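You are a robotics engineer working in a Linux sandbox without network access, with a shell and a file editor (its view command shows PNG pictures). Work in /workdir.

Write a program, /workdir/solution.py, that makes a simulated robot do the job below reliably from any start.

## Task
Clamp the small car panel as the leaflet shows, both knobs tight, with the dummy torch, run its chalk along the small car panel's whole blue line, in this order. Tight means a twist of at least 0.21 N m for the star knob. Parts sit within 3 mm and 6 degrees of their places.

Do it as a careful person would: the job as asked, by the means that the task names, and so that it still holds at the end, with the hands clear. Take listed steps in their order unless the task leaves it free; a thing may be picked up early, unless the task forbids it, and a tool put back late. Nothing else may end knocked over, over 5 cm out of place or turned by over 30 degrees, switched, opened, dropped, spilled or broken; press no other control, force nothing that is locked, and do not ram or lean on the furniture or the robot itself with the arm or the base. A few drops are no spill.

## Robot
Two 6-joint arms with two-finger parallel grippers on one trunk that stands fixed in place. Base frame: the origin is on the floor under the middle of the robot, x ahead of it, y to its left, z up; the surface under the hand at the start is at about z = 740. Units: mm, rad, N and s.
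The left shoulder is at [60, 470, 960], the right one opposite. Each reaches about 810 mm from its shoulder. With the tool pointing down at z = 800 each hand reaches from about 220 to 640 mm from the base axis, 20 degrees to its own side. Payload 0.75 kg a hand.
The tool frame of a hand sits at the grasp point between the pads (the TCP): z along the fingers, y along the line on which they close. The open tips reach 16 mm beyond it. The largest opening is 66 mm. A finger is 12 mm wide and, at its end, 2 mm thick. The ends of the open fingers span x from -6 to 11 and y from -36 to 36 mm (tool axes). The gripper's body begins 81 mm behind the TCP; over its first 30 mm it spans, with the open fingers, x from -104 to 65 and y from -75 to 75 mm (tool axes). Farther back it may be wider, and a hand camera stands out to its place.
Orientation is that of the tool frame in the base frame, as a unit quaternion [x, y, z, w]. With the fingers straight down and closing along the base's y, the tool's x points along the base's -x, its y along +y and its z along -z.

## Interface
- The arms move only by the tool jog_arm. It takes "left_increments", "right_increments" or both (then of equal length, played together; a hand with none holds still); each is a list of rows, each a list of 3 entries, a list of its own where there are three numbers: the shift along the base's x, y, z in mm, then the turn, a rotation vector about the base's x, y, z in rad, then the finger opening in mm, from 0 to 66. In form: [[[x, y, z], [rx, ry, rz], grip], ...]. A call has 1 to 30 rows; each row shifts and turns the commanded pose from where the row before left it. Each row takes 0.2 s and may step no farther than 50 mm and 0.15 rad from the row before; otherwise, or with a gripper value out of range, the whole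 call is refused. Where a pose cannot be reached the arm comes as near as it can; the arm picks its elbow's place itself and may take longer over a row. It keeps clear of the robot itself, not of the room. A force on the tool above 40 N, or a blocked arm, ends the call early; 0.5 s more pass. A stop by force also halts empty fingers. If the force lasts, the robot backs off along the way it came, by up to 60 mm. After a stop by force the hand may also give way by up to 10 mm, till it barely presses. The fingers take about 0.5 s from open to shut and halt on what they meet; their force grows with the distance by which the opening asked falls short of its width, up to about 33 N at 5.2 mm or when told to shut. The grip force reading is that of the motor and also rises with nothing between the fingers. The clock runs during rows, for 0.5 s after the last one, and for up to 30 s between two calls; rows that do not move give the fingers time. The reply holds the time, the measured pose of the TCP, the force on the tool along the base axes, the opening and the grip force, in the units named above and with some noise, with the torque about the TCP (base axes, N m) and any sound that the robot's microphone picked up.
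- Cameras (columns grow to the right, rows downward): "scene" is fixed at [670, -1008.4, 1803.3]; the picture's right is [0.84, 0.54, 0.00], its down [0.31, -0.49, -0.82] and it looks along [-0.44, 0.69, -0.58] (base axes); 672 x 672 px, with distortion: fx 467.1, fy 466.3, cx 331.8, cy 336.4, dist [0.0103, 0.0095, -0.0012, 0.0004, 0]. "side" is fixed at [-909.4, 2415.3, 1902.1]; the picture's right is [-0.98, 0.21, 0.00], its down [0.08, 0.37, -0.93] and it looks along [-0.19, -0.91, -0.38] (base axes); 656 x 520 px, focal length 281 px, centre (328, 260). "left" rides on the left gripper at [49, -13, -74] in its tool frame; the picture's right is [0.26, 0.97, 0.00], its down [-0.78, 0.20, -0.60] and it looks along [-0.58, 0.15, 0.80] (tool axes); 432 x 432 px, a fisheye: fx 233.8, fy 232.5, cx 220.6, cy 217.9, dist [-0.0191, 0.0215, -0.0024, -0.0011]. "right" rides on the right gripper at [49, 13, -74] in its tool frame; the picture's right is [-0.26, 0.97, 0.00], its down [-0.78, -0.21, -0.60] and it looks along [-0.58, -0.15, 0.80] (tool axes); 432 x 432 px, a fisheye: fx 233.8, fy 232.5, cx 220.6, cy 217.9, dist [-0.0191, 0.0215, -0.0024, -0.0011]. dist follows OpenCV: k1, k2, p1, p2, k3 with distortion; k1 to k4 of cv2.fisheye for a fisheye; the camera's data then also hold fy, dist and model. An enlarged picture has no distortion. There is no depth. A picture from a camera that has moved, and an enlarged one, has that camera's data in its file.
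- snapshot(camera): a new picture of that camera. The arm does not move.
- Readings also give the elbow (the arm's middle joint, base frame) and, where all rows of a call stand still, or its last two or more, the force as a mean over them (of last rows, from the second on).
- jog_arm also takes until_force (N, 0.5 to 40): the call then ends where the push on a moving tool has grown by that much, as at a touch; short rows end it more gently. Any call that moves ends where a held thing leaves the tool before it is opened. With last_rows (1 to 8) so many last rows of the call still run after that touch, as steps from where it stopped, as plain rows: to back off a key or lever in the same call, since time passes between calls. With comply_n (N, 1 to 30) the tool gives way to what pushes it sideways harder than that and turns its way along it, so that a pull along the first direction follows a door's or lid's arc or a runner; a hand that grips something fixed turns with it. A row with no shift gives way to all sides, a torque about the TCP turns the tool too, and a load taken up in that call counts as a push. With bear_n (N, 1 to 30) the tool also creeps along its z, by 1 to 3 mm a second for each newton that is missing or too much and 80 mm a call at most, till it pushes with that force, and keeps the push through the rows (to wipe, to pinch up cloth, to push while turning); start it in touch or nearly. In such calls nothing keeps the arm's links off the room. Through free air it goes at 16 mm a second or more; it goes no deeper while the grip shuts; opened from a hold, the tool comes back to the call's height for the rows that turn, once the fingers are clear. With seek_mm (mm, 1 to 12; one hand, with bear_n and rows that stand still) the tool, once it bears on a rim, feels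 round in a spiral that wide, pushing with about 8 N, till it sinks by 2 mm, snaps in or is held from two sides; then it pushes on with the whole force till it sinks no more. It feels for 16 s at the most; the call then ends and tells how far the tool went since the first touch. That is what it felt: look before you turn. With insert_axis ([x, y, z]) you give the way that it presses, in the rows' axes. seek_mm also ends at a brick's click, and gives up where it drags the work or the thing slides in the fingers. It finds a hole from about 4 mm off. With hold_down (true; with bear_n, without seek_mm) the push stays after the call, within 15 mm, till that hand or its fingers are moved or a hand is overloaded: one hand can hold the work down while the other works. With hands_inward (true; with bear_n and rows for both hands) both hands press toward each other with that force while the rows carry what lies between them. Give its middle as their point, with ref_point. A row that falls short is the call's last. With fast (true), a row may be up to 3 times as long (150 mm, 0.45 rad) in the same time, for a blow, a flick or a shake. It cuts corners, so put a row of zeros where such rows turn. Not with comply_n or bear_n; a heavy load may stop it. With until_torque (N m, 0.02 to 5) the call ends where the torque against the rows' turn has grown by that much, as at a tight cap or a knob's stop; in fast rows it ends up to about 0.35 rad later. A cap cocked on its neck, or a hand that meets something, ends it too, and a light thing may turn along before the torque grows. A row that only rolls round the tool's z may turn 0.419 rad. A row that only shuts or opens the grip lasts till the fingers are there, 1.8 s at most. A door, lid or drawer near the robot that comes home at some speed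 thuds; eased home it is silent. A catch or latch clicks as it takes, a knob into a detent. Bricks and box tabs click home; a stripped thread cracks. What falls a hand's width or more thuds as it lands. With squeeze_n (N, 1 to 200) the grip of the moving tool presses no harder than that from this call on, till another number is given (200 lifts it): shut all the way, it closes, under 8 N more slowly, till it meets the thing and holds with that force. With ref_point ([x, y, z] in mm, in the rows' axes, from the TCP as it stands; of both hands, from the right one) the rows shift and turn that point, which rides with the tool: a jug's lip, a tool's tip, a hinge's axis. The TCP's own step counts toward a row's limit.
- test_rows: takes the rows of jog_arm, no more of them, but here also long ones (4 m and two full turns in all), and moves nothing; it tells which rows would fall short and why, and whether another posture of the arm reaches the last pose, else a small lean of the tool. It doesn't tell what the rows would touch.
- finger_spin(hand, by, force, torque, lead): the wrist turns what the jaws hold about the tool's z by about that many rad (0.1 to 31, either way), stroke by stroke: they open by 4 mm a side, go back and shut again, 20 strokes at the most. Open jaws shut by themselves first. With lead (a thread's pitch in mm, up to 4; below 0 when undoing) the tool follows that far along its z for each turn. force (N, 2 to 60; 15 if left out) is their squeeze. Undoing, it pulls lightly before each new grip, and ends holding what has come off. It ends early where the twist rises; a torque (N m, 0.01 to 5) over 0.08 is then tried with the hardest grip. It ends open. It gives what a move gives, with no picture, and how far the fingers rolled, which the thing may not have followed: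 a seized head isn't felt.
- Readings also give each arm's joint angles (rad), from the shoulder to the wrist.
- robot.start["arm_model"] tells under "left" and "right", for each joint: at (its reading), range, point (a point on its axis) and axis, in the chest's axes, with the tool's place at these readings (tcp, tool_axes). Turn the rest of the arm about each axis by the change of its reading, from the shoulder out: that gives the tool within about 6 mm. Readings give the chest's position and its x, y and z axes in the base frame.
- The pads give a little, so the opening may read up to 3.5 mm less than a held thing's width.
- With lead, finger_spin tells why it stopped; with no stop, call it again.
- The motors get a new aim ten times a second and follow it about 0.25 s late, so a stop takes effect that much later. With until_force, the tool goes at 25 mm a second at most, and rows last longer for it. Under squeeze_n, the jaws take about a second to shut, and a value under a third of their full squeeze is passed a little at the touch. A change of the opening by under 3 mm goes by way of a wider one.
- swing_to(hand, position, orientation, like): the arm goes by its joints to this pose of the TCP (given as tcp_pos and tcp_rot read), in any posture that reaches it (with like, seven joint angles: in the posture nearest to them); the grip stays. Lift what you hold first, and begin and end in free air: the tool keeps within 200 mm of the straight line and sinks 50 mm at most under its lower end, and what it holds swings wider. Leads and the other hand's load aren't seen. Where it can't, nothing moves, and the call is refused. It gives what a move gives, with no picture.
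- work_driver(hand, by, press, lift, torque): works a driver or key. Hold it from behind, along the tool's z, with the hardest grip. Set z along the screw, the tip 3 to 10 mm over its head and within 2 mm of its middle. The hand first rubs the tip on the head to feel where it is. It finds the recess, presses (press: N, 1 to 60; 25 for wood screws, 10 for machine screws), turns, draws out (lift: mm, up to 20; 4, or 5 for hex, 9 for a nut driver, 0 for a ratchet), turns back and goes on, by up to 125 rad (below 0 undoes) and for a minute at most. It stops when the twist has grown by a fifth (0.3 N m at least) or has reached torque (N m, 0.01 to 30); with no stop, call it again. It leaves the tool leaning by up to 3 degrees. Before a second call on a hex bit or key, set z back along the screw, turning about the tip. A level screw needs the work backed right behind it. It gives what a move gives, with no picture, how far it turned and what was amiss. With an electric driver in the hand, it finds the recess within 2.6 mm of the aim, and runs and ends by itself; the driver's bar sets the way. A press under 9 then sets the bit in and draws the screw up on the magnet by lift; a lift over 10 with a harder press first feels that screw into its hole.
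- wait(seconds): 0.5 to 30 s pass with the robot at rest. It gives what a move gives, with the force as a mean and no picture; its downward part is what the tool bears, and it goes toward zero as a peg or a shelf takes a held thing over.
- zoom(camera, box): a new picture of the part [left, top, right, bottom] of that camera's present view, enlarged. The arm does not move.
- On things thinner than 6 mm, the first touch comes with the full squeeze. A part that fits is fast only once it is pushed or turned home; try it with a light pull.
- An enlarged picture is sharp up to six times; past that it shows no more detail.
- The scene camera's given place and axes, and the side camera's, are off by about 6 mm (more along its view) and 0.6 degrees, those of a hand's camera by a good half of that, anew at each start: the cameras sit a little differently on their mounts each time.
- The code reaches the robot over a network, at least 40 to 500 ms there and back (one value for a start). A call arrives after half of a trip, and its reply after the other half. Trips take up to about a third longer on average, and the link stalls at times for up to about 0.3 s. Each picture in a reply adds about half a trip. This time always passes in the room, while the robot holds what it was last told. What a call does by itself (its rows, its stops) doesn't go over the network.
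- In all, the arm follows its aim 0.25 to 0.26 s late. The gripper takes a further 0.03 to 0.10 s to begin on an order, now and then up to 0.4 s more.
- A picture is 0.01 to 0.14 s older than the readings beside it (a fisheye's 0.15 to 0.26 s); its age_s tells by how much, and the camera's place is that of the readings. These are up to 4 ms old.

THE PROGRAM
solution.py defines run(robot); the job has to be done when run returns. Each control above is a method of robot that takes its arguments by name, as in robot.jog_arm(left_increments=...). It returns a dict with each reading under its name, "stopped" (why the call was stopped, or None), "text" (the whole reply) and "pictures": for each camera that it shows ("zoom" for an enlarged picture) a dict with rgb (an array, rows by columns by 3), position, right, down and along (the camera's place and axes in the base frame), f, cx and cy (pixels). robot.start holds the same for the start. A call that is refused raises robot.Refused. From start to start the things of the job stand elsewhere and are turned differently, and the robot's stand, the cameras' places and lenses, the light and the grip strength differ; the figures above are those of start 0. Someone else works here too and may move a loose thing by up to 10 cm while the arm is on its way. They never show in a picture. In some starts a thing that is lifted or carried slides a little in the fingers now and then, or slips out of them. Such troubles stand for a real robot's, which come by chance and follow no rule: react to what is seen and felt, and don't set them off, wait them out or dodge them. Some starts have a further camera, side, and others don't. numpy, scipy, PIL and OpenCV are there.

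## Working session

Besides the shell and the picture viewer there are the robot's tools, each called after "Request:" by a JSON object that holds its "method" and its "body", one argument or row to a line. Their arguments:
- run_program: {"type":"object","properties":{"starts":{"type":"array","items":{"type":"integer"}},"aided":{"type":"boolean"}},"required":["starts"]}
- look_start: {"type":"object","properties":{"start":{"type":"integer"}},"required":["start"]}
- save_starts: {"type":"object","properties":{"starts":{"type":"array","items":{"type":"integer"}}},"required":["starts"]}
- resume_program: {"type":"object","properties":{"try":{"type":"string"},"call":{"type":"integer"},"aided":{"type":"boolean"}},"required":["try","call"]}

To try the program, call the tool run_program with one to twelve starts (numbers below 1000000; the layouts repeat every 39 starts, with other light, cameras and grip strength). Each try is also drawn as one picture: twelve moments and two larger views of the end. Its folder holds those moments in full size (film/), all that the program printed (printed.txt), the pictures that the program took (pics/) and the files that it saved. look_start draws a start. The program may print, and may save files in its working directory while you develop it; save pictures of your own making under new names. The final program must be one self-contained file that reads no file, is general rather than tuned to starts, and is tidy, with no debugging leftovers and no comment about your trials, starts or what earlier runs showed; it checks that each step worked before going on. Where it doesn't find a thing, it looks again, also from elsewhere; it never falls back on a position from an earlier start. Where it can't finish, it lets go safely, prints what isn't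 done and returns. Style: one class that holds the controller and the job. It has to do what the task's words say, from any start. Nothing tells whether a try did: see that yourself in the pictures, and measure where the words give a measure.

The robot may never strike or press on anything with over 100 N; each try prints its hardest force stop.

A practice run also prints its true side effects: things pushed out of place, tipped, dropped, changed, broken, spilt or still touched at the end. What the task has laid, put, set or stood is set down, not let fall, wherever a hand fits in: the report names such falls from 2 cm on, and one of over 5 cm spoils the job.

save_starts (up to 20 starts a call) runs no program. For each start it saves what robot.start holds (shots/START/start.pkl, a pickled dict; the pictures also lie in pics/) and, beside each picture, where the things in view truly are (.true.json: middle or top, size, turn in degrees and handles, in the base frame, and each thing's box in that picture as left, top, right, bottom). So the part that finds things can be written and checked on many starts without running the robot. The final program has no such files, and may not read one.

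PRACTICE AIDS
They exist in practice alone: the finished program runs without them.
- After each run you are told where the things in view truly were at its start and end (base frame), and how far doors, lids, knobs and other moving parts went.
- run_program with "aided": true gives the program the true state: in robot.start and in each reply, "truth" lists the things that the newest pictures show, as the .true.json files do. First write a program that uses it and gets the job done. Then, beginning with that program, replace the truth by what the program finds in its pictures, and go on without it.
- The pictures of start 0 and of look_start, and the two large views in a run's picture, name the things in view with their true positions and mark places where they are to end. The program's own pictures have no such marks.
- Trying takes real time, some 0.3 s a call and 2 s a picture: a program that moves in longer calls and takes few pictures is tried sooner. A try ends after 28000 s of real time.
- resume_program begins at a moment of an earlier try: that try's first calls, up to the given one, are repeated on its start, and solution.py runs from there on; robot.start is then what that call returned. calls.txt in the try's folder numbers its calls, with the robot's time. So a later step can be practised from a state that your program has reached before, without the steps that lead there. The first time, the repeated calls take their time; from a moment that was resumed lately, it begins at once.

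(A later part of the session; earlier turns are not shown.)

```bash
cd /workdir && cat src/4_maps.py src/5_motion.py src/6_calib.py
```

```text
# ---------------------------------------------------------------- the bench from above

CELL = 2.0
TERRACES = np.r_[0:30:5, 40:260:20]
MAP_X, MAP_Y = np.meshgrid(np.arange(180, 900, CELL), np.arange(-700, 720, CELL))


def cell_of(points):
    """The map's (row, column) indices of points."""
    index = np.round((np.asarray(points)[..., :2] - [MAP_X[0, 0], MAP_Y[0, 0]]) / CELL).astype(int)
    return np.clip(index[..., 1], 0, MAP_X.shape[0] - 1), np.clip(index[..., 0], 0, MAP_X.shape[1] - 1)


def depth(mask):
    """How far each cell lies within a mask."""
    return CELL * np.minimum(cv2.distanceTransform(np.uint8(mask), cv2.DIST_L2, 5), 999)


def grown(mask, margin):
    return depth(mask == 0) <= margin if margin >= 0 else depth(mask) > -margin


def hull_of(mask):
    """The convex hull of a mask, without its specks and hairs."""
    mask = cv2.morphologyEx(np.uint8(mask), cv2.MORPH_OPEN, np.ones((3, 3)))
    _, labels, stats, _ = cv2.connectedComponentsWithStats(mask)
    points = cv2.findNonZero(mask * (stats[labels, cv2.CC_STAT_AREA] > 800))
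    return cv2.fillConvexPoly(0 * mask, cv2.convexHull(points), 1) > 0


def open_view(picture):
    """1 for the pixels that the fingers leave free."""
    rows, columns = picture.image.shape[:2]
    mask = framed(picture, np.dstack(np.meshgrid(range(columns), range(rows)))) > silhouette(picture, *picture.screens[0])
    return cv2.erode(np.float32(mask), np.ones((5, 5)))


def from_above(picture, layers, z):
    """Layers of a picture laid out on the map at a height, and how well the picture shows each cell."""
    points = np.dstack([MAP_X, MAP_Y, np.full(MAP_X.shape, z)])
    pixels = project(picture, points)
    rays = picture.pose[:3, 3] - points
    return sample(layers, pixels), sample(open_view(picture), pixels) * (rays[..., 2] / norm(rays, axis=2)) ** 4


def overlay(pictures, layers, z):
    views = [from_above(picture, layer, z) for picture, layer in zip(pictures, layers)]
    total = sum(np.atleast_3d(values) * weight[..., None] for values, weight in views)
    return total / (sum(weight for _, weight in views)[..., None] + 0.01)


def tint(colours):
    """Log ratios of red to green and of green to blue, and log brightness."""
    red, green, blue = np.moveaxis(np.log(colours + 8), -1, 0)
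    return np.stack([red - green, green - blue, (red + green + blue) / 3], -1)


def coloured(picture, name):
    """1 for the pixels of a colour.

    Tints count from that of the jig's plate, in units of the wood's yellowness, and brightness from that of the wood.
    """
    if picture.hues is None:
        picture.hues = (tint(picture.image) - picture.arm.cast) / [picture.arm.warmth, picture.arm.warmth, 1]
    red, yellow, light = np.moveaxis(picture.hues, -1, 0)
    window = np.ones((int(picture.focal[0] / 8),) * 2)
    warmer = cv2.morphologyEx(cv2.blur(yellow, (3, 3)), cv2.MORPH_TOPHAT, window)
    return np.float32(dict(wood=(np.abs(yellow - 1.05) < 0.4) & (np.abs(red - 0.52 * yellow) < 0.22),
                           blue=(yellow < -0.4) & (red < -0.2),
                           grey=(np.abs(yellow - 0.15) < 0.5) & (np.abs(red) < 0.35),
                           yellow=(yellow > 0.9) & (yellow - 1.9 * red > 0.55),
                           gold=(yellow + warmer > 2.1) & (red > 0.25 * yellow),
                           amber=(yellow > 1.7) & (red < 0.36 * yellow),
                           red=red - 0.52 * yellow > 1.3,
                           dark=light < -0.85,
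                           shade=cv2.morphologyEx(light, cv2.MORPH_BLACKHAT, np.ones((15, 15))) > 0.12)[name])


def silhouette(picture, form, pose):
    mask = np.zeros(picture.image.shape[:2], np.uint8)
    for corners in form.hulls:
        pixels = np.clip(project(picture, apply(pose, corners)), -9999, 9999)
        cv2.fillConvexPoly(mask, cv2.convexHull(pixels.round().astype(np.int32)), 1)
    return mask


def contrast(picture, form, pose, name, screens):
    """How much more of a colour lies within a shape's silhouette than just round it."""
    free = open_view(picture)
    for screen in screens:
        free *= 1 - silhouette(picture, *screen)
    inner = silhouette(picture, form, pose)
    pixels = picture.focal[0] / norm(pose[:3, 3] - picture.pose[:3, 3])
    distance = cv2.distanceTransform(1 - inner, cv2.DIST_L2, 3)
    outer = (distance > 1 + pixels) & (distance < 3 + 6 * pixels)
    colour = coloured(picture, name)
    within, without = ((colour * free * zone).sum() / ((free * zone).sum() + 1) for zone in (inner, outer))
    return within - without


def patch(width, length, yaw, size):
    """A map kernel that is 1 inside a turned rectangle."""
    x, y = np.meshgrid(*[np.arange(-size, size + 1) * CELL] * 2)
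    across, along = x * np.cos(yaw) + y * np.sin(yaw), y * np.cos(yaw) - x * np.sin(yaw)
    return np.float32((np.abs(across) <= width / 2) & (np.abs(along) <= length / 2))


def rectangles(mask, width, length, border, count, allowed=True):
    """The poses (at height 0) where a rectangle best fills a mask while a border round it stays out."""
    size = int((np.hypot(width, length) / 2 + 1.5 * border) / CELL)
    yaws = around(72)[:36] if width != length else [0.0]
    best, best_yaw = np.full(mask.shape, -1.0), np.zeros(mask.shape)
    for yaw in yaws:
        inner = patch(width, length, yaw, size)
        outer = patch(width + 2 * border, length + 2 * border, yaw, size) - inner
        score = cv2.filter2D(np.float32(mask), -1, inner / inner.sum() - outer / outer.sum())
        best_yaw[score > best] = yaw
        best = np.maximum(best, score)
    poses, best = [], best * allowed
    while len(poses) < count and best.max() > 0.06:
        cell = np.unravel_index(best.argmax(), best.shape)
        poses.append(shift(MAP_X[cell], MAP_Y[cell]) @ turn(Z, best_yaw[cell]))
        local = apply(inv(poses[-1]), np.dstack([MAP_X, MAP_Y, 0 * MAP_X]))
        best[(np.abs(local[..., 0]) < width) & (np.abs(local[..., 1]) < max(0.7 * length, width))] = 0
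    return poses


class Job:
    """Drives the robot through the job. A step that cannot be done raises RuntimeError."""

    def __init__(self, robot):
        self.robot = robot
        self.readings = dict(robot.start)
        self.arms = [self.new_arm('left', 1), self.new_arm('right', -1)]
        self.table = 740.0
        self.jig = self.room = self.clue = None
        self.things, self.failures = [], []

    def new_arm(self, name, side):
        start = self.robot.start
        camera = start['pictures'][name]
        mount = shift(*camera['position'])
        mount[:3, :3] = Rotation.from_matrix(np.column_stack([camera[k] for k in ('right', 'down', 'along')])).as_matrix()
        arm = Bag(name=name, side=side, shoulder=np.add(start['chest position'], start['arm_model'][name]['point'][1]),
                  flaws=np.zeros(8), sense=np.zeros(6), bias=np.zeros(3), grip=OPEN, held=None, in_hand=None,
                  taken=None, parked=False, jolted=False)
        arm.command = self.read_tool(arm)
        arm.mount = inv(arm.command) @ mount
        return arm

    # ------------------------------------------------------------ readings

    def reading(self, arm, name):
        return np.array(self.readings[f'{arm.name}_{name}'])

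    def read_tool(self, arm):
        pose = shift(*self.reading(arm, 'tcp_pos'))
        pose[:3, :3] = Rotation.from_quat(self.reading(arm, 'tcp_rot')).as_matrix()
        return pose

    def tool(self, arm):
        return true_tool(arm, self.read_tool(arm), arm.flaws)

    def picture(self, arm, box=None):
        """A picture from a hand's camera, or an enlarged part of it."""
        if box is None:
            data = self.robot.snapshot(camera=arm.name)['pictures'][arm.name]
        else:
            data = self.robot.zoom(camera=arm.name, box=[int(value) for value in box])['pictures']['zoom']
        picture = Bag(image=cv2.GaussianBlur(np.float32(data['rgb']), (0, 0), 0.8), grain=None, hues=None, arm=arm,
                      focal=np.array([data['f'], data.get('fy', data['f'])]),
                      centre=np.array([data['cx'], data['cy']]) - 0.5,
                      fisheye=[*data['dist'][::-1], 1] if data.get('model') == 'fisheye' else None,
                      read=self.read_tool(arm), opening=float(self.reading(arm, 'width')))
        if box is None:
            arm.sample = picture
        return self.register(picture)

    @staticmethod
    def register(picture):
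        """Work out where a picture was taken from, by what is known of its arm."""
        tool = true_tool(picture.arm, picture.read, picture.arm.flaws)
        picture.pose = tool @ picture.arm.mount
        picture.screens = [(finger_shape(picture.opening), tool)]
        return picture

    def close_up(self, wide, point, radius):
        """An enlarged picture of what lies within a radius of a point."""
        size = np.array(wide.image.shape[1::-1])
        half = np.clip(radius * wide.focal[0] / norm(point - wide.pose[:3, 3]), 36, 120)
        middle = np.clip(project(wide, point), half, size - half)
        return self.picture(wide.arm, [*(middle - half), *(middle + half)])

    # ------------------------------------------------------------ moving

    def send(self, arm, commands, rests=0):
        """Jog through commanded poses. Gives the reason if the robot stopped early."""
        rows, last, trouble = [], arm.command, None
        for command in commands:
            step = gap(last, command)
            count = int(max(norm(step[:3]) / 48, norm(step[3:]) / 0.145)) + 1
            rows += [step / count] * count
            last = command
        rows += [np.zeros(6)] * rests
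        while rows and not trouble:
            batch, rows = np.round(rows[:30], 6), rows[30:]
            increments = [[row[:3], row[3:], float(arm.grip)] for row in batch.tolist()]
            reply = self.robot.jog_arm(**{f'{arm.name}_increments': increments})
            self.readings.update(reply)
            trouble = reply['stopped'] or next((line for line in reply['text'].splitlines() if 'out of reach' in line), None)
            for row in batch:
                arm.command = nudged(arm.command, row)
        if trouble:
            self.trace('TROUBLE', trouble)  #DBG
            joints = inverse(arm, self.read_tool(arm))
            arm.command = forward(arm, joints + lead(joints, SAGGED if reply['stopped'] else arm.sense, self.load(arm)))
            arm.jolted = True
        self.mind_load(arm)
        return trouble

    @staticmethod
    def load(arm):
        return 0 if arm.held is None else HOLDS[arm.held.kind].weight

    def follow(self, arm, route, pace=35.0, rests=0):
        """Go through joint readings, at so many mm a row, aiming ahead by what the joints will trail."""
        here = inverse(arm, self.read_tool(arm))
        commands = []
        for goal in route:
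            change = goal - here
            marks = forward(arm, np.linspace(here, goal, 4))
            steps = np.array([gap(a, b) for a, b in zip(marks, marks[1:])])
            count = int(max(norm(steps[:, :3], axis=1).sum(), 280 * norm(steps[:, 3:], axis=1).sum()) / pace) + 1
            for joints in np.linspace(here, goal, count + 1)[1:]:
                arm.sense = np.clip(arm.sense + change / count / 0.003, -1, 1)
                commands.append(forward(arm, joints + lead(joints, arm.sense, self.load(arm))))
            here = goal
        return self.send(arm, commands, rests)

    def pause(self):
        self.readings.update(self.robot.wait(seconds=0.5))

    def set_grip(self, arm, opening):
        arm.grip = opening
        self.send(arm, [], rests=2)

    def rest_pose(self, arm):
        return facing(arm, arm.shoulder + [230, 0, 70], 0)

    def swing(self, arm, pose):
        """Go to a pose by the robot's own planner, after which the commanded pose is known exactly."""
        self.readings.update(self.robot.swing_to(hand=arm.name, position=pose[:3, 3].tolist(),
                                                 orientation=Rotation.from_matrix(pose[:3, :3]).as_quat().tolist()))
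        arm.jolted = bool(self.readings['stopped'])
        arm.command = self.read_tool(arm) if arm.jolted else pose

    # ------------------------------------------------------------ calibration

    @staticmethod
    def find_mount(arm, pictures):
        """Find where a camera sits on its hand from where the fingertips show."""
        nominal = arm.mount
        doubt = spread(3, 0.005, nominal)
        hand = np.eye(4)
        for blurs, trust in (((6, 4, 2.5, 1.5), 0.2), ((2, 1, 0.5, 0.2), 1)):
            stiffness, pull = inv(doubt), np.zeros(6)
            for picture in pictures:
                view = Bag(**{**vars(picture), 'pose': nominal, 'screens': []})
                result = fit([view], finger_shape(picture.opening), np.eye(4), doubt, blurs, start=hand)
                weight = trust * result.score ** 8
                stiffness += weight * (inv(result.doubt) - inv(doubt))
                pull += weight * inv(result.doubt) @ untwist(result.pose)
            hand = twist(np.linalg.solve(stiffness, pull))
        arm.mount = inv(hand) @ nominal

    def sight_jig(self, picture, jig):
        """Fit the jig in a picture, allowing for a wrist that stands and points elsewhere than is thought."""
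        tool = self.register(picture).pose @ inv(picture.arm.mount)
        doubt = spread(8, 0.04, inv(jig) @ tool @ shift(z=-HAND))
        sight = max((fit([picture], SHAPES['jig'], jig, doubt, np.geomspace(blur, 0.8, 8)) for blur in (16, 8, 3)),
                    key=lambda one: one.score)
        sight.picture, sight.seen = picture, inv(tool) @ sight.pose
        sight.weights = np.linalg.cholesky(inv(sight.doubt + spread(1.3, 0.004, inv(sight.seen)))).T
        return sight

    @staticmethod
    def jig_shown(picture, pose):
        """How much of the jig's edges a picture shows, in pixels."""
        return 3 * visible(picture, SHAPES['jig'], pose).weight.sum()

    def find_jig(self, pictures):
        """Look for a grey plate of the jig's size, and take it if the jig's edges are there."""
        grey = [np.float32(norm(tint(picture.image)[..., :2], axis=2) < 0.16) for picture in pictures]
        mask = overlay(pictures, grey, self.table + PLATE)[..., 0]
        sights = []
        for place in rectangles(mask, 300, 210, 30, 2):
            place = shift(z=self.table) @ place
            for picture in sorted(pictures, key=lambda picture: -self.jig_shown(picture, place))[:2]:
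                sights += [self.sight_jig(picture, place @ turn(Z, yaw)) for yaw in (0, np.pi)]
        self.trace('jig', [round(float(s.score), 2) for s in sights])  #DBG
        best = max(sights, key=lambda sight: sight.score, default=None)
        if best is not None and best.score > 0.55:
            self.jig = shift(*best.pose[:2, 3], self.table) @ turn(Z, heading(best.pose))

    def calibrate(self, pictures, yaws=(0,)):
        """Find the arms' flaws and the jig's pose that explain the pictures best; an odd sight counts for little."""
        pictures = [picture for picture in pictures if self.jig_shown(self.register(picture), self.jig) > 550]
        options = [(jig, [self.sight_jig(picture, jig) for picture in pictures]) for jig in self.jig @ turn(Z, yaws)]
        self.trace('calib', *[[round(float(s.score), 2) for s in o[1]] for o in options])  #DBG
        jig, sights = max(options, key=lambda option: sum(sight.score for sight in option[1]))
        sights = [sight for sight in sights if sight.score > 0.55]

        def misfit(values):
            for arm, flaws in zip(self.arms, values[:16].reshape(2, 8)):
                arm.flaws = flaws * FLAWS
            self.jig = shift(*jig[:2, 3], self.table) @ shift(*values[16:19] * [50, 50, 2]) @ turn(Z, heading(jig) + values[19])
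            views = np.array([true_tool(one.picture.arm, one.picture.read, one.picture.arm.flaws) for one in sights])
            misses = np.array([one.weights @ untwist(inv(self.jig) @ view @ one.seen) for one, view in zip(sights, views)])
            oddness = (misses ** 2).sum(1, keepdims=True) / 12
            return np.r_[values, np.ravel(misses * np.sqrt(np.log1p(oddness) / oddness))]

        if sum(sight.picture.arm is pictures[-1].arm for sight in sights) < 3:
            raise LookupError('the trim jig does not show plainly')
        misfit(least_squares(misfit, np.zeros(20)).x)
        self.trace('flaws', *[a.flaws * 1e3 for a in self.arms], self.jig[:3, 3])  #DBG

    def learn_colours(self, arm, pictures):
        plate, bench = [], []
        for picture in pictures:
            tints, free = tint(picture.image), open_view(picture) > 0
            plate.append(tints[free & (silhouette(picture, SHAPES['jig'], self.jig) > 0)])
            bench.append(tints[free])
        grey, bench = np.median(np.vstack(plate), 0), np.vstack(bench)
        wood = np.median(bench[bench[:, 1] - grey[1] > 0.14], 0)
        arm.cast, arm.warmth = np.r_[grey[:2], wood[2]], wood[1] - grey[1]

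    def trace(self, *words):  #DBG
        print(*words)  #DBG
```

```bash
cd /workdir && cat src/7_find.py src/8_plan.py
```

```text
    # ------------------------------------------------------------ finding things

    def solids(self, *ignored):
        """The (shape, pose) pairs of the jig and of the known things that no hand holds."""
        skip = [*ignored, *(arm.held for arm in self.arms)]
        return [(SHAPES['jig'], self.jig)] + [(SHAPES[thing.kind], self.pose_of(thing)) for thing in self.things
                                              if not any(thing is other for other in skip)]

    def pose_of(self, thing):
        return thing.pose if thing.seat is None else self.jig @ thing.seat

    def screens(self, picture, point, *ignored):
        """The solids that may stand between a camera and what lies round a point."""
        line = np.linspace(point, picture.pose[:3, 3], 12)
        return [(form, pose) for form, pose in self.solids(*ignored)
                if norm(line - apply(pose, form.middle), axis=1).min() < form.radius + 90]

    @staticmethod
    def spot(picture, thing, reach, sway, screens):
        """Fit a loose thing within a reach (mm) and a sway (rad) of its pose; it may lean on something."""
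        form, way = SHAPES[thing.kind], PARTS[thing.kind].stances[thing.stance]
        guess = settled(thing)
        step = max(2 * norm(guess[:3, 3] - picture.pose[:3, 3]) / picture.focal[0], reach / 8)
        x, y, yaw = grid(*(np.linspace(-half, half, 2 * int(half / pitch) + 1) * (half >= pitch) for half, pitch in
                           ((reach, step), (reach, step), (min(sway, way.period / 2), 1.5 * step / form.radius))))
        frame = inv(guess) @ shift(*apply(guess, form.middle))
        for moves in (frame @ shift(x, y) @ turn(Z, yaw) @ inv(frame), lobes(thing.kind)):
            guess = guess @ moves[rate(picture, form, guess, moves, screens).argmax()]
        level = fit([picture], form, guess, looseness(thing, [3, 3, 1.5], 0.5), np.geomspace(max(step, 1.5), 0.35, 5), screens)
        if level.score > 0.7 or form.radius < 30:
            return level
        leaning = fit([picture], form, guess, looseness(thing, 6, 8), np.geomspace(5, 0.35, 8), screens)
        return leaning if leaning.score > level.score + 0.08 else level

    def examine(self, pictures, kind, number, place):
        """Fit a part in a stance at a proposed place, in the pictures that show it best, and judge its merit."""
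        form, way = SHAPES[kind], PARTS[kind].stances[number]
        middle = apply(place @ way.rest, form.middle)
        views = []
        for picture in pictures:
            screens = self.screens(picture, middle)
            ray = picture.pose[:3, 3] - middle
            size = visible(picture, form, place @ way.rest, screens).weight.sum()
            if size > 10:
                views.append((size * ray[2] / norm(ray) ** 2, picture, screens))
        views = sorted(views, key=lambda view: -view[0])[:3]
        best = Bag(merit=0)
        for yaw in around(1 if way.period <= np.pi else 2 if way.size[0] != way.size[1] else 6) if views else ():
            thing = Bag(kind=kind, stance=number, pose=place @ turn(Z, yaw) @ way.rest, seat=None, tight=False)
            merits = []
            for _, picture, screens in views:
                sight = self.spot(picture, thing, *((7, 0) if merits else (14, 9 / form.radius)), screens)
                if not merits:
                    thing.pose = sight.pose
                share = contrast(picture, form, sight.pose, way.colour, screens) / (0.08 if way.colour == 'amber' else 0.5)
                merits.append(sight.score * np.clip(share, 0, 1))
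            thing.merit = np.average(merits, weights=[view[0] for view in views])
            best = max(best, thing, key=lambda one: one.merit)
        return best

    def search(self, pictures, kind):
        """The parts of a kind that the pictures show and that are not known yet, the likeliest first."""
        allowed = self.bench & ~self.built_up & ~self.footprints(self.solids(*self.known('holder'))[1:], 2)
        found = []
        for number, way in enumerate(PARTS[kind].stances):
            layers = [coloured(picture, way.colour) for picture in pictures]
            mask = overlay(pictures, layers, self.table + 3 + way.height)[..., 0]
            for place in rectangles(mask, *way.size, 10, 8 if kind in ('pin', 'collar') else 4, allowed):
                place = shift(z=self.ground[cell_of(place[:2, 3])]) @ place
                found.append(self.examine(pictures, kind, number, place))
        kept = []
        self.cands = found  #DBG
        self.trace('search', kind, *[(c.pose[:2, 3].round().tolist(), c.stance, round(float(c.merit), 2)) for c in found if c.merit > .4])  #DBG
        for thing in sorted(found, key=lambda thing: -thing.merit):
            others = self.known(kind) + kept
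            if thing.merit > 0.5 and all(norm(self.middle(thing) - self.middle(other)) > 20 for other in others):
                kept.append(thing)
        return kept

    def middle(self, thing):
        return apply(self.pose_of(thing), SHAPES[thing.kind].middle)

    @staticmethod
    def footprints(solids, margin):
        mask = np.zeros(MAP_X.shape, np.uint8)
        for form, pose in solids:
            rows, columns = cell_of(apply(pose, form.corners))
            cv2.fillConvexPoly(mask, cv2.convexHull(np.c_[columns, rows]), 1)
        return grown(mask, margin)

    def map_ground(self, pictures):
        """Map the bench, the trays on it, and the cells where either shows bare."""
        wood, blue, shade = (overlay(pictures, [coloured(picture, name) for picture in pictures], self.table + z)[..., 0]
                             for name, z in (('wood', 0), ('blue', 7), ('shade', 5)))
        self.bare, self.shaded = wood + blue > 0.3, shade > 0.5
        self.bench = np.maximum.accumulate(np.maximum.accumulate(hull_of(wood > 0.6)[::-1], 0), 1)[::-1]
        self.built_up = np.zeros(MAP_X.shape, bool)
        self.trays = np.zeros(MAP_X.shape, bool)
        count, labels, stats, _ = cv2.connectedComponentsWithStats(np.uint8((blue > 0.4) & self.bench))
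        for label in range(1, count):
            if stats[label, cv2.CC_STAT_AREA] * CELL ** 2 > 15000:
                self.trays |= hull_of(labels == label)
        self.ground = self.table + 5.0 * self.trays + PLATE * self.footprints(self.solids()[:1], 0)

    def map_heights(self):
        """How high the bench may be built up at each cell: the trays' rims and sockets, and clutter as steep as it is wide."""
        self.bare |= self.footprints(self.solids(), 7)
        self.shaded &= ~self.footprints(self.solids(*self.known('pin')), 14)
        rims = self.trays & (depth(self.trays) < 9)
        sockets = grown(grown(grown(self.shaded & (depth(self.trays) > 18), 4), -9), 5)
        clutter = grown(self.bench, -30) & ~self.bare & ~self.trays
        self.built_up = grown(grown(grown(grown(clutter, -2), 12), -40), 30)
        self.heights = (self.ground + 5.0 * rims + 14.0 * sockets + np.clip(2 * (depth(clutter) - CELL), 0, 25)
                        + np.minimum(4 * depth(self.built_up), 250))
        self.room = np.dstack([depth(self.heights < self.table + step) for step in TERRACES])

    def known(self, kind):
        return [thing for thing in self.things if thing.kind == kind]

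    def missing(self, kind):
        return PARTS[kind].count - len(self.known(kind))

    def free_seats(self, kind):
        """The seats, in the jig's frame, that still lack a part of a kind."""
        seats = [shift(*np.multiply(SEATS[kind].place, [side, 1, 1])) for side in (1, -1)[:PARTS[kind].count]]
        taken = [thing.seat[X, 3] for thing in self.known(kind) if thing.seat is not None]
        return [seat for seat in seats if all(abs(seat[X, 3] - x) > 50 for x in taken)]

    def take_stock(self, pictures):
        """Find the parts that are missing, as far as the pictures show them."""
        for kind in PARTS:
            if self.missing(kind):
                found = self.search(pictures, kind)[:self.missing(kind)]
                self.things += found
                if found and kind == 'torch' and not found[0].stance:
                    foot = found[0].pose[:2, 3]
                    self.things = [thing for thing in self.things if thing.kind != 'holder']
                    self.things.append(Bag(kind='holder', pose=shift(*foot, self.ground[cell_of(foot)]), seat=None))
                self.map_heights()

    # ------------------------------------------------------------ planning

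    @staticmethod
    def hand(arm):
        """Balls that cover a hand and what it holds."""
        if arm.held is None:
            return hand_balls(arm.grip)
        form = SHAPES[arm.held.kind]
        points = apply(arm.in_hand, np.vstack([form.edges[::10, 0], form.corners[::3]]))
        return np.vstack([hand_balls(HOLDS[arm.held.kind].width), np.c_[points, np.zeros(len(points))]])

    def gaps(self, arm, tools, balls, floor, ignored=None):
        """For tool poses, the least gap between the arm and each known solid, the beam, and what rises above a floor."""
        points = np.concatenate([apply(tools, balls[:, :3]), forearm_points(arm, tools)], -2)
        radii = np.r_[balls[:, 3], 45, 45, 45]
        gaps = [(distance_to(form, pose, points) - radii).min(-1) for form, pose in self.solids(ignored)]
        levels = self.table + TERRACES
        terrace = np.hypot(self.room[cell_of(points)], np.maximum(points[..., 2:] - levels, 0)) - radii[:, None]
        terrace = np.where(levels > np.reshape(floor, (-1, 1)) + 2.5, terrace.min(-2), 99)
        beam = norm(np.maximum((points - arm.shoulder)[..., ::2] - BEAM, 0), axis=-1) - radii
        return np.array(gaps + [beam.min(-1), terrace.min(-1)])

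    def effort(self, arm, thing, poses, holds, rise, tip=0.0):
        """The cost of holding a thing at each pose in each way, tipped so far if need be, and of rising from there."""
        tools = poses[..., None, :, :] @ holds
        floor = np.broadcast_to(self.ground[cell_of(poses[..., :2, 3])][..., None], tools.shape[:-2])
        balls = hand_balls(gape(thing.kind))
        cost = np.where(tools[..., Z, Z] < -0.42, (tools[..., Z, X] + 0.3) ** 2 + 4 * tools[..., Z, Y] ** 2, np.inf)
        for tool in self.failures:
            cost += 3.0 * (norm((tools - tool) * [1, 1, 1, 0.02], axis=(-1, -2)) < 0.6)
        fine = np.isfinite(cost)
        if tip:
            eased = tipped(arm, tools[fine], PINCH[:3, 3], most=tip)
            cost[fine] += 2 * (lean(inv(tools[fine]) @ eased) / tip) ** 2
            tools[fine] = eased
        cost[fine] += (strain(arm, tools[fine]) + strain(arm, shift(z=rise) @ tools[fine])) / 2
        fine = np.isfinite(cost)
        lowest = (apply(tools[fine], balls[:, :3])[..., Z] - balls[:, 3]).min(-1) - floor[fine]
        gaps = np.min([self.gaps(arm, shift(z=z) @ tools[fine], balls, floor[fine], thing) for z in (0, 20)], 0)
        cost[fine] += np.where(gaps < -5, np.inf, (np.maximum(5 - gaps, 0) / 3) ** 2).sum(0)
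        cost[fine] += np.where(lowest < -1.5, np.inf, 2 * np.maximum(1 - lowest, 0))
        return cost

    def plan(self, thing, targets, slanting):
        """Choose the arm, the hold and the goal for a thing: a target, or a free place from which one can be reached."""
        ways, extra = grips(thing.kind, slanting)
        holds, ways = ways[0], spins(thing.kind)[:, None, None] @ ways
        takes = np.array([self.effort(arm, thing, settled(thing), ways.reshape(-1, 4, 4), 30) for arm in self.arms])
        takes = (takes.reshape(2, -1, *extra.shape) + extra).reshape(2, -1, len(holds))
        seat = SEATS[thing.kind]
        gives = 2 * np.array([self.effort(arm, thing, targets, holds, seat.entry + 12, seat.tip) for arm in self.arms])
        totals, goals = takes.min(1)[:, None] + gives, targets
        for number in {thing.stance, PARTS[thing.kind].stances[thing.stance].better}:
            if totals.min() <= takes.min() + gives.min() + RELAY_COST:
                break
            stops = self.free_places(thing, number)
            rests = np.full((2, *stops.shape[:2], len(holds)), np.inf)
            for side, arm in enumerate(self.arms):
                some = np.union1d(np.argsort(takes[side].min(0))[:30], np.argsort(gives[side].min(0) + extra[0])[:30])
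                rests[side][..., some] = self.effort(arm, thing, stops, holds[some], 30)
            onward = (rests.min(2) + gives.min(1)[:, None] + extra[0]).min((0, 2))
            relayed = takes.min(1)[:, None, None] + rests + onward[:, None, None] + RELAY_COST
            totals = np.concatenate([totals, relayed.reshape(2, -1, len(holds))], 1)
            goals = np.concatenate([goals, stops.reshape(-1, 4, 4)])
        side, goal, hold = np.unravel_index(totals.argmin(), totals.shape)
        spin, way = np.unravel_index(takes[side, :, hold].argmin(), ways.shape[:2])
        return Bag(cost=totals.min(), thing=thing, arm=self.arms[side], take=ways[spin, way, hold], hold=ways[spin, 0, hold],
                   goal=goals[goal] @ holds[hold] @ inv(ways[spin, 0, hold]), direct=goal < len(targets))

    def free_places(self, thing, number):
        """Flat, clear places between the arms for a thing in a stance; for each, the poses that hold alike."""
        way = PARTS[thing.kind].stances[number]
        studs = [(Bag(corners=corners), self.jig) for corners in SHAPES['jig'].hulls[1:]]
        steps = cv2.morphologyEx(self.heights, cv2.MORPH_GRADIENT, np.ones((3, 3))) > 0
        space = depth(grown(self.bench, -25) & ~steps & ~self.built_up
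                      & ~self.footprints(self.solids(thing)[1:] + studs, 4))
        turns = spins(thing.kind)[::12 if abs(way.rest[Z, Z]) < 0.9 else HOLDS[thing.kind].spins // 13 + 1]
        x, y, yaw = grid(np.arange(280, 600, 14), np.arange(-400, 400, 14), around(18)[:max(18 // len(turns), 1)])
        places = shift(x, y, self.ground[cell_of(np.c_[x, y])]) @ turn(Z, yaw)
        half = np.abs(apply(way.rest, SHAPES[thing.kind].corners)).max(0)
        area = np.column_stack(grid(*(np.linspace(-side, side, int(side / 7) + 2) for side in half[:2]), [0]))
        margin = space[cell_of(apply(places, area))].min(1)
        order = [index for index in np.argsort(-margin) if margin[index] > 10]
        zones = np.c_[x // 70, y // 70, yaw][order]
        return places[order][np.unique(zones, axis=0, return_index=True)[1], None] @ way.rest @ turns

    def route(self, arm, goal):
        """Joint readings that lead to a pose, as low as may be, over whatever stands between."""
        if self.room is None:
            return [motor_joints(arm, goal)]
        start = self.tool(arm)
        balls = self.hand(arm)
        options = []
        for inward, height in zip(*grid((0, 100, 200), np.arange(30, 330, 25))):
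            corners = [shift(z=max(self.table + height - pose[Z, 3], least)) @ pose
                       for pose, least in ((start, 0), (goal, 12))]
            corners = [within_reach(arm, pose, max(min(norm(wrist(arm, pose)), REACH + 3) - inward, 260)) for pose in corners]
            joints = inverse(arm, np.array([start, *corners, goal]))
            marks = np.concatenate([forward(arm, np.linspace(a, b, count))
                                    for a, b, count in zip(joints, joints[1:], (10, 50, 10))])
            gaps = self.gaps(arm, marks, balls, self.table - 5).min(0)
            travelled = np.r_[0, norm(np.diff(apply(marks, balls[:, :3])[..., :2], axis=0), axis=2).max(1).cumsum()]
            wanted = np.minimum(gaps[0] - 2 + 0.2 * travelled, gaps[-1] - 2 + 0.2 * (travelled[-1] - travelled))
            lack = max((np.minimum(wanted, 25) - gaps).max(), 0)
            options.append((lack + 0.02 * (height + inward), [*corners, goal]))
            if lack == 0:
                break
        best = min(options, key=lambda option: option[0])
        self.trace('route', round(best[0], 1), len(options), *[p[:3, 3].round() for p in best[1]])  #DBG
        return [motor_joints(arm, pose) for pose in best[1]]
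```

```bash
cd /workdir && cat src/90_hands.py
```

```text
    # ------------------------------------------------------------ going about

    def travel(self, arm, goal):
        """Take a hand to a pose, with the other arm out of its way."""
        for _ in range(3):
            for other in self.arms:
                if other.jolted or other is not arm and not other.parked:
                    self.park(other)
            arm.parked, arm.bias = False, np.zeros(3)
            trouble = self.follow(arm, self.route(arm, goal), 35 if arm.held is None else 25, rests=2)
            if not trouble:
                return
        self.failures.append(goal)
        raise LookupError(f'the {arm.name} arm was stopped on its way: {trouble}')

    def park(self, arm):
        self.follow(arm, self.route(arm, self.rest_pose(arm)))
        self.swing(arm, self.rest_pose(arm))
        arm.parked = True

    def look_at(self, arm, point, height, tilt, side=0.0, roll=0.0):
        """A picture of a point on the bench, taken with the hand at a height over it."""
        for tilt in np.arange(tilt, 1.1, 0.05):
            pose = facing(arm, [*point[:2], self.table], tilt, side, roll)
            pose = pose @ shift(z=height / pose[2, 2])
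            if norm(wrist(arm, pose)) < 585:
                break
        arm.grip = OPEN
        self.travel(arm, within_reach(arm, pose))
        return self.picture(arm)

    def sweep(self, arm, roll=0.0):
        return [self.look_at(arm, [x, y * arm.side], 225, tilt, roll=roll) for x, y, tilt in
                ((340, 480, 0), (580, 500, 0.3), (580, 240, 0.3), (500, 30, 0.35), (340, 0, 0.2), (340, 240, 0.1))]

    def survey(self):
        """Look over the bench, learn how the arms and their cameras truly stand, and find the parts."""
        pictures, self.jig = [], None
        for arm in self.arms:
            self.swing(arm, self.rest_pose(arm))
            arm.parked = True
        for arm in self.arms:
            views, tips = self.sweep(arm), []
            for opening in (24, 45, OPEN):
                self.set_grip(arm, opening)
                tips.append(self.picture(arm, [*(views[0].centre - [95, 107]), *(views[0].centre + [95, 83])]))
            self.find_mount(arm, views + tips)
            for roll in (0, 1.2, -1.2):
                if self.jig is None:
                    views += self.sweep(arm, roll) if roll else []
                    self.find_jig([self.register(view) for view in views])
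            if self.jig is None:
                raise RuntimeError('the trim jig is nowhere to be seen')
            for angles in ((0.45, -0.3, -2.2), (0.6, 0.35, -1.1), (0.45, 0, 0), (0.6, -0.35, 1.1), (0.45, 0.3, 2.2)):
                views.append(self.look_at(arm, self.jig[:3, 3], 205, *angles))
            pictures += views
            self.calibrate(pictures, (0, np.pi) if arm is self.arms[0] else (0,))
            self.learn_colours(arm, [self.register(view) for view in views[-5:]])
        self.calibrate(pictures)
        self.map_ground([self.register(picture) for picture in pictures])
        self.take_stock(pictures)

    # ------------------------------------------------------------ fine moves

    def pressure(self, arm):
        """The upward force on a hand, and how far the hand stands above its commanded place."""
        return np.array([self.reading(arm, 'ft_force')[Z], self.read_tool(arm)[Z, 3] - arm.command[Z, 3]])

    def hover(self, arm, pose, point, tolerance):
        """Go to a pose nearby till a point of the hand is in line.

        Each correction backs the motors off and comes in again, so that friction holds the joints as on the way down.
        """
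        aim = within_reach(arm, tipped(arm, pose, point))
        if norm(gap(self.tool(arm), aim) * [1, 1, 1, 200, 200, 200]) > 8:
            self.follow(arm, [motor_joints(arm, shift(z=3) @ aim)], 15)
        sense = np.sign(motor_joints(arm, shift(z=-14) @ aim) - motor_joints(arm, aim))
        sense[0] = 1
        for count in range(7):
            joints = motor_joints(arm, tipped(arm, shift(*arm.bias) @ aim, point, REACH + 2))
            self.send(arm, [forward(arm, joints + lead(joints, share * sense, self.load(arm)))
                            for share in (-1.6, -1.6, -0.1, 0.87)])
            arm.sense = sense
            miss = apply(pose, point) - apply(self.tool(arm), point)
            self.trace('  hover', miss @ self.bearings(arm), arm.bias @ self.bearings(arm), gap(self.tool(arm), pose)[3:] * 57)  #DBG
            if norm(miss * [1, 1, 0.15]) < tolerance + 0.06 * count:
                return
            arm.bias = np.clip(arm.bias + miss * max(0.9 - 0.3 * count, 0.4), -9, 9)

    def bearings(self, arm):  #DBG
        return turn(Z, inverse(arm, self.tool(arm))[0])[:3, :3]  #DBG

    def rise(self, arm, height, pace=8.0):
        self.follow(arm, [motor_joints(arm, within_reach(arm, shift(z=z) @ self.tool(arm), REACH + 6))
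                          for z in np.linspace(0, height, int(height / pace) + 2)[1:]], rests=2)

    @staticmethod
    def steer(arm, point, move):
        """The command that moves a point of the hand sideways by the wrist, which has no friction, and down by the arm."""
        centre, start = apply(arm.command, [[0, 0, -HAND], point])
        swing = np.array([-move[Y], move[X], 0]) / min(start[Z] - centre[Z], -80)
        command = shift(*centre) @ twist(np.r_[0, 0, 0, swing]) @ shift(*-centre) @ arm.command
        return shift(z=min(start[Z] + move[Z] - apply(command, point)[Z], 0)) @ command

    def lower(self, arm, point, goal, step, guided=0.0):
        """Steer a point of the hand down to a goal, or till something holds it up.

        Over the last, guided, millimetres it is left to find its own way, and a wiggle is tried against friction.
        """
        axes = turn(Z, inverse(arm, self.tool(arm))[0])
        free, stuck = [self.pressure(arm)], np.inf
        for _ in range(40):
            miss = goal - apply(self.tool(arm), point)
            force, lag = self.pressure(arm) - np.median(free, 0)
            self.trace('  lower', miss @ self.bearings(arm), np.r_[force, lag], self.reading(arm, 'ft_force') @ self.bearings(arm))  #DBG
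            rest = -miss[Z]
            commands = [self.steer(arm, point, np.r_[np.clip(0.85 * miss[:2], -2, 2) * (rest > guided), -min(step, rest)])]
            if force > 3 and lag > 1.5 or lag > 7:
                if not 7 < rest < min(guided, stuck - 1.5):
                    return
                stuck, commands = rest, shift(*apply(axes, WIGGLE).T) @ arm.command
            elif force < 1.5 and lag < 2.5:
                free.append(self.pressure(arm))
            if rest < 0.7 or self.send(arm, commands):
                return

    # ------------------------------------------------------------ taking things

    def lose(self, arm, thing, point, words):
        """Forget where a thing is, note where to look for it, and raise LookupError."""
        self.things = [other for other in self.things if other is not thing]
        self.clue = arm, point
        raise LookupError(f'the {thing.kind} {words}')

    def mind_load(self, arm):
        if arm.held is not None and self.reading(arm, 'width') < 0.55 * HOLDS[arm.held.kind].width:
            thing, arm.held = arm.held, None
            self.lose(arm, thing, apply(self.tool(arm), PINCH[:3, 3]), 'left the fingers')

    def recover(self, kind):
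        """Look for what is missing: first in a seat near the last clue, then round that clue, then all over the bench."""
        if self.clue:
            (arm, point), pictures = self.clue, []
            for seat in self.free_seats(kind) if SEATS[kind].place else ():
                thing = Bag(kind=kind, stance=0, pose=self.jig @ seat, seat=seat, tight=False)
                if self.missing(kind) and norm(thing.pose[:2, 3] - point[:2]) < 75 and self.inspect(arm, thing):
                    self.things.append(thing)
            for angles in ((0.1, 0, 0), (0.3, 0.3, 1.3), (0.3, -0.3, -1.3)):
                if self.missing(kind):
                    pictures.append(self.look_at(arm, point, 190, *angles))
                    self.take_stock(pictures)
            self.clue = None
        for roll, arm in ((roll, arm) for roll in (0.9, -0.9) for arm in sorted(self.arms, key=lambda arm: arm.parked)):
            if self.missing(kind):
                self.take_stock(self.sweep(arm, roll))
        if self.missing(kind):
            raise RuntimeError(f'a {kind} is nowhere to be seen')

    def locate(self, arm, thing, reach):
        """Look at a loose thing from close by and correct its pose. Raises LookupError if it is not there."""
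        form = SHAPES[thing.kind]
        self.pause()
        picture = self.picture(arm)
        screens = self.screens(picture, self.middle(thing), thing)
        sight = self.spot(picture, thing, reach, 0.4 * reach / form.radius, screens)
        self.show('locate', [picture], form, sight, screens)  #DBG
        if form.radius < 50:
            zoom = self.close_up(picture, apply(sight.pose, form.middle), form.radius + 8)
            sight = fit([picture, zoom], form, sight.pose, looseness(thing, [2, 2, 0.3], 0.6), (1.5, 1, 0.6, 0.35), screens)
            self.show('locate', [zoom], form, sight, screens)  #DBG
        self.trace('locate', thing.kind, round(sight.score, 2), gap(thing.pose, sight.pose) * [1, 1, 1, 57, 57, 57])  #DBG
        if sight.score < 0.45:
            self.lose(arm, thing, self.middle(thing), 'is not where it was')
        thing.pose = sight.pose

    def pick(self, plan):
        arm, thing = plan.arm, plan.thing
        pinch = apply(plan.take, PINCH[:3, 3])
        tips = apply(thing.pose @ plan.take, hand_balls(gape(thing.kind))[:, :3])
        overlap = apply(thing.pose, SHAPES[thing.kind].corners)[:, Z].max() - tips[:, Z].min()
        arm.grip = gape(thing.kind)
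        self.travel(arm, within_reach(arm, shift(z=overlap + 37) @ settled(thing) @ plan.take))
        self.locate(arm, thing, 12)
        for _ in range(3):
            self.hover(arm, shift(z=overlap + 7) @ settled(thing) @ plan.take, PINCH[:3, 3], 1.8)
            self.locate(arm, thing, 4)
            goal = apply(thing.pose, pinch)
            if norm((goal - apply(self.tool(arm), PINCH[:3, 3]))[:2]) < 3:
                break
        self.lower(arm, PINCH[:3, 3], goal, 4)
        if apply(self.tool(arm), PINCH[:3, 3])[Z] - goal[Z] > min(overlap - 1, 6):
            self.failures.append(self.tool(arm))
            self.rise(arm, 30)
            raise LookupError(f'the fingers were held up beside the {thing.kind}')
        self.set_grip(arm, 0)
        offset = apply(inv(self.tool(arm) @ PINCH), goal) * [1, 0, 1]
        arm.held, arm.in_hand = thing, shift(*offset) @ inv(plan.hold)
        arm.taken = arm.in_hand
        self.trace('gripped', self.reading(arm, 'width'), apply(inv(self.tool(arm) @ PINCH), goal))  #DBG
        self.rise(arm, 75 if thing.kind == 'torch' else 20, 6)
        self.check_hold(arm, [self.picture(arm)])

    def check_hold(self, arm, pictures):
        """See how the held thing lies in the fingers. It may have swung or slid since it was taken."""
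        kind, tool = arm.held.kind, self.tool(arm)
        firmness = inv(spread([1.5, 0.6, 1.5], [0.03, 0.1, 0.03], inv(arm.taken) @ PINCH))
        for axis in HOLDS[kind].steady:
            firmness[3 + axis, 3 + axis] += 1e6
        screens = self.screens(pictures[0], apply(tool, arm.in_hand[:3, 3]))
        starts = [shift(z=slide) @ tool @ PINCH @ turn(Y, swing) @ inv(PINCH) @ arm.in_hand
                  for slide, swing in ((0, 0), (-4, 0), (3, 0), (0, -0.13), (0, 0.13))] + [tool @ arm.taken]
        sights = [fit(pictures, SHAPES[kind], tool @ arm.taken, inv(firmness), np.geomspace(2.5, 0.2, 6), screens, start)
                  for start in starts]
        sight = max(sights, key=lambda one: one.found * (1 - 0.4 / one.score))
        self.show('held', pictures, SHAPES[kind], sight, screens)  #DBG
        self.trace('held', kind, round(sight.score, 2), untwist(inv(tool @ PINCH) @ sight.pose @ inv(arm.taken) @ PINCH) * [1, 1, 1, 57, 57, 57], 'w', self.reading(arm, 'width'), [s is sight for s in sights].index(True))  #DBG
        arm.in_hand = inv(tool) @ sight.pose

    # ------------------------------------------------------------ placing things

    def guide_screens(self, arm, tool, mouth):
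        """What may hide the guide of the held part: that part, and the things that stand higher."""
        return [(SHAPES[arm.held.kind], tool @ arm.in_hand)] + [
            (form, pose) for form, pose in self.solids()[1:] if apply(pose, form.corners)[:, Z].max() > mouth[Z, 3] + 5]

    def vantage(self, arm, pose, guide, mouth):
        """A pose near a given one from which the held part's guide shows best, and steeply."""
        best = 0, pose
        for radius, angle in zip(*grid((15, 30, 50), around(12))):
            tool = shift(radius * np.cos(angle), radius * np.sin(angle)) @ pose
            if np.isinf(strain(arm, tool)) or self.gaps(arm, tool[None], self.hand(arm), self.table).min() < 8:
                continue
            view = Bag(**{**vars(arm.sample), 'pose': tool @ arm.mount,
                          'screens': [(finger_shape(self.reading(arm, 'width')), tool)]})
            screens = self.guide_screens(arm, tool, mouth)
            shown = min(len(visible(view, guide, mouth @ shift(*miss), screens).points) for miss in circle(0, 0, 4, 3))
            ray = view.pose[:3, 3] - mouth[:3, 3]
            best = max(best, (shown * ray[Z] / norm(ray) / (150 + radius), tool), key=lambda option: option[0])
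        return best[1]

    def sight_guide(self, arm, guide, mouth):
        """Where the held part's guide truly is: roughly by the whole jig, then by itself in a close-up."""
        pictures = [self.picture(arm)]
        screens = [(SHAPES[arm.held.kind], self.tool(arm) @ arm.in_hand), *self.solids()[1:]]
        doubt = spread([4, 4, 0.7], 0.008, inv(self.jig) @ mouth)
        jig = max((fit(pictures, SHAPES['jig'], self.jig, doubt, np.geomspace(blur, 0.6, 6), screens) for blur in (8, 3)),
                  key=lambda one: one.score)
        prior = mouth  #DBG
        if jig.score > 0.55:
            mouth = upright(jig.pose @ inv(self.jig) @ mouth)
        if guide.radius < 100:
            pictures.append(self.close_up(pictures[0], mouth[:3, 3], max(32, 0.8 * guide.radius)))
        self.check_hold(arm, pictures)
        screens = self.guide_screens(arm, self.tool(arm), mouth)
        moves = shift(*grid(*[np.linspace(-1, 1, 25) * (2.5 if jig.score > 0.55 else 6)] * 2))
        guess = mouth @ moves[rate(pictures[-1], guide, mouth, moves, screens).argmax()]
        sight = fit(pictures[-1:], guide, guess, spread([1, 1, 0.5], [1e-4, 1e-4, 0.005]), (0.7, 0.5, 0.3), screens)
        self.show('seat', pictures, guide, sight, screens)  #DBG
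        self.trace('guide', round(sight.score, 2), int(sight.found), untwist(inv(mouth) @ sight.pose)[:3], 'jig', round(jig.score, 2), untwist(inv(prior) @ mouth)[:3])  #DBG
        return sight.pose if sight.score > 0.48 else mouth

    def let_go(self, arm):
        thing, arm.held = arm.held, None
        thing.pose = self.tool(arm) @ arm.in_hand
        thing.stance = np.argmin([abs(lean(way.rest) - lean(thing.pose)) for way in PARTS[thing.kind].stances])
        self.set_grip(arm, gape(thing.kind))
        self.rise(arm, 45)

    def set_down(self, arm, pose):
        """Put the held thing on a free place."""
        middle = SHAPES[arm.held.kind].middle
        self.travel(arm, within_reach(arm, shift(z=22) @ pose @ inv(arm.in_hand)))
        self.check_hold(arm, [self.picture(arm)])
        self.hover(arm, shift(z=9) @ pose @ inv(arm.in_hand), apply(arm.in_hand, middle), 4)
        self.lower(arm, apply(arm.in_hand, middle), apply(pose, middle) - [0, 0, 4], 3, 7)
        self.let_go(arm)

    def put_aside(self, arm):
        """Set the held thing down on the handiest free place, as near level as the hand can hold it."""
        thing = arm.held
        numbers = {1} if thing.kind == 'torch' else {0, thing.stance}
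        places = np.concatenate([self.free_places(thing, number).reshape(-1, 4, 4) for number in numbers])
        slip = untwist(inv(PINCH) @ arm.in_hand @ inv(arm.taken) @ PINCH)
        for share in np.linspace(1, 0, 5):
            hold = inv(PINCH @ twist(share * slip) @ inv(PINCH) @ arm.taken)
            costs = self.effort(arm, thing, places, hold[None], 30)
            if np.isfinite(costs).any():
                return self.set_down(arm, places[costs.argmin()] @ hold @ arm.in_hand)
        self.set_down(arm, settled(thing) @ inv(arm.taken) @ arm.in_hand)

    def insert(self, arm, home):
        """Bring the held part down on its guide and let go. Raises LookupError if it will not go home."""
        kind, fitting = arm.held.kind, SEATS[arm.held.kind]
        hole, entry = np.array([0, fitting.hole, 0]), fitting.entry
        mouth = self.jig @ shift(*apply(inv(self.jig) @ home, hole) + [0, 0, entry])
        above = within_reach(arm, shift(z=entry + 20) @ home @ inv(arm.in_hand))
        if fitting.guide is None:
            self.travel(arm, above)
            self.check_hold(arm, [self.picture(arm)])
        else:
            self.travel(arm, self.vantage(arm, above, fitting.guide, mouth))
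            home = self.sight_guide(arm, fitting.guide, mouth) @ inv(mouth) @ home
        ray = (self.tool(arm) @ arm.mount - mouth)[:2, 3]
        pecks = list(apply(turn(Z, np.arctan2(ray[Y], ray[X])), level(PECKS, 0)))
        aim, height, stuck = home, entry + 1, False
        for _ in range(len(pecks) + 1):
            point, entering = apply(arm.in_hand, hole), height > entry - 3.2
            if entering or stuck:
                self.hover(arm, shift(z=height + (5 if entering else 3)) @ aim @ inv(arm.in_hand), point, 1.6)
            if entering:
                self.lower(arm, point, apply(aim, hole) + [0, 0, entry - 6], 1.5, 5)
            else:
                self.lower(arm, point, apply(aim, hole) - [0, 0, 4], 4, entry + 4)
            self.check_hold(arm, [self.picture(arm)])
            miss = inv(home) @ self.tool(arm) @ arm.in_hand
            x, y, height = apply(miss, hole) - hole
            self.trace('inserted', kind, apply(miss, hole) - hole, untwist(miss)[3:] * 57, 'entry', round(entry, 1), 'peck' if entering else 'slide')  #DBG
            landed = apply(miss, SHAPES[kind].corners)[:, Z].min() < 2 and height < entry - 7
            stuck = not entering
            if stuck and (landed or max(height, miss[Z, 3]) < fitting.slide):
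                return self.let_go(arm)
            if lean(inv(arm.taken) @ arm.in_hand) > 0.35 or not pecks:
                break
            aim = shift(*pecks.pop(0)) @ home if height > entry - 3.2 else home @ shift(x / 2, y / 2)
        self.failures.append(home @ inv(arm.in_hand))
        self.rise(arm, max(entry + 20 - height, 10), 4)
        raise LookupError(f'the {kind} would not go home')

    def inspect(self, arm, thing):
        """Whether a part is seen in its seat, from here or from elsewhere; if so, its pose is corrected."""
        form, seat = PIN_HEAD if thing.kind == 'pin' else SHAPES[thing.kind], self.pose_of(thing)
        for roll in (None, 1.2, -1.2):
            picture = self.picture(arm) if roll is None else self.look_at(arm, seat[:3, 3], 130, 0.2, roll=roll)
            screens = self.screens(picture, self.middle(thing), thing)
            if form.radius < 30:
                picture = self.close_up(picture, apply(seat, form.middle), 30)
            moves = (shift(*grid(*[np.linspace(-5, 5, 21)] * 2))[:, None] @ lobes(thing.kind)).reshape(-1, 4, 4)
            guess = seat @ moves[rate(picture, form, seat, moves, screens).argmax()]
            sight = fit([picture], form, guess, spread([1.5, 1.5, 0.5], 0.02), (1.5, 1, 0.5, 0.3), screens)
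            self.show('part', [picture], form, sight, screens)  #DBG
            self.trace('inspect', thing.kind, round(sight.score, 2), gap(seat, sight.pose) * [1, 1, 1, 57, 57, 57])  #DBG
            if sight.score > 0.48 and lean(sight.pose) < 0.06 and norm(gap(seat, sight.pose)[:3]) < 6.5:
                thing.pose = sight.pose
                return True
        return False

    def choose(self, things, targets):
        for slanting in (False, True):
            plan = min((self.plan(thing, targets, slanting) for thing in things), key=lambda plan: plan.cost)
            if plan.cost < 8 or not HOLDS[plan.thing.kind].slant:
                break
        if not np.isfinite(plan.cost):
            raise RuntimeError(f'no hand can bring the {plan.thing.kind} to its place')
        self.trace('== plan', plan.thing.kind, plan.arm.name, round(plan.cost, 1), 'tilt', round(np.degrees(-np.arcsin(plan.hold[2, 0]))), (untwist(plan.take @ inv(plan.hold))[3:] * 57).round().tolist(), plan.thing.pose[:3, 3], plan.thing.stance, plan.goal[:3, 3], plan.direct)  #DBG
        return plan

    def bring(self, kind, targets):
        """Take a loose part to one of some poses, if need be by way of a place where it can be held better."""
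        for _ in range(5):
            plan = self.choose([thing for thing in self.known(kind) if thing.seat is None], targets)
            self.pick(plan)
            if plan.direct:
                self.insert(plan.arm, upright(plan.goal))
                return plan
            self.set_down(plan.arm, plan.goal)
        raise RuntimeError(f'no hand can bring the {kind} to its place')

    def mount(self, kind):
        """Put the parts of a kind in their seats on the jig."""
        self.recover(kind)
        while self.free_seats(kind):
            plan = self.bring(kind, self.jig @ np.concatenate([seat @ spins(kind) for seat in self.free_seats(kind)]))
            plan.thing.seat = upright(inv(self.jig) @ plan.goal)
            if not self.inspect(plan.arm, plan.thing):
                self.lose(plan.arm, plan.thing, self.middle(plan.thing), 'is not in its seat')

    def show(self, *data):  #DBG
        pass  #DBG
  #DBG
```

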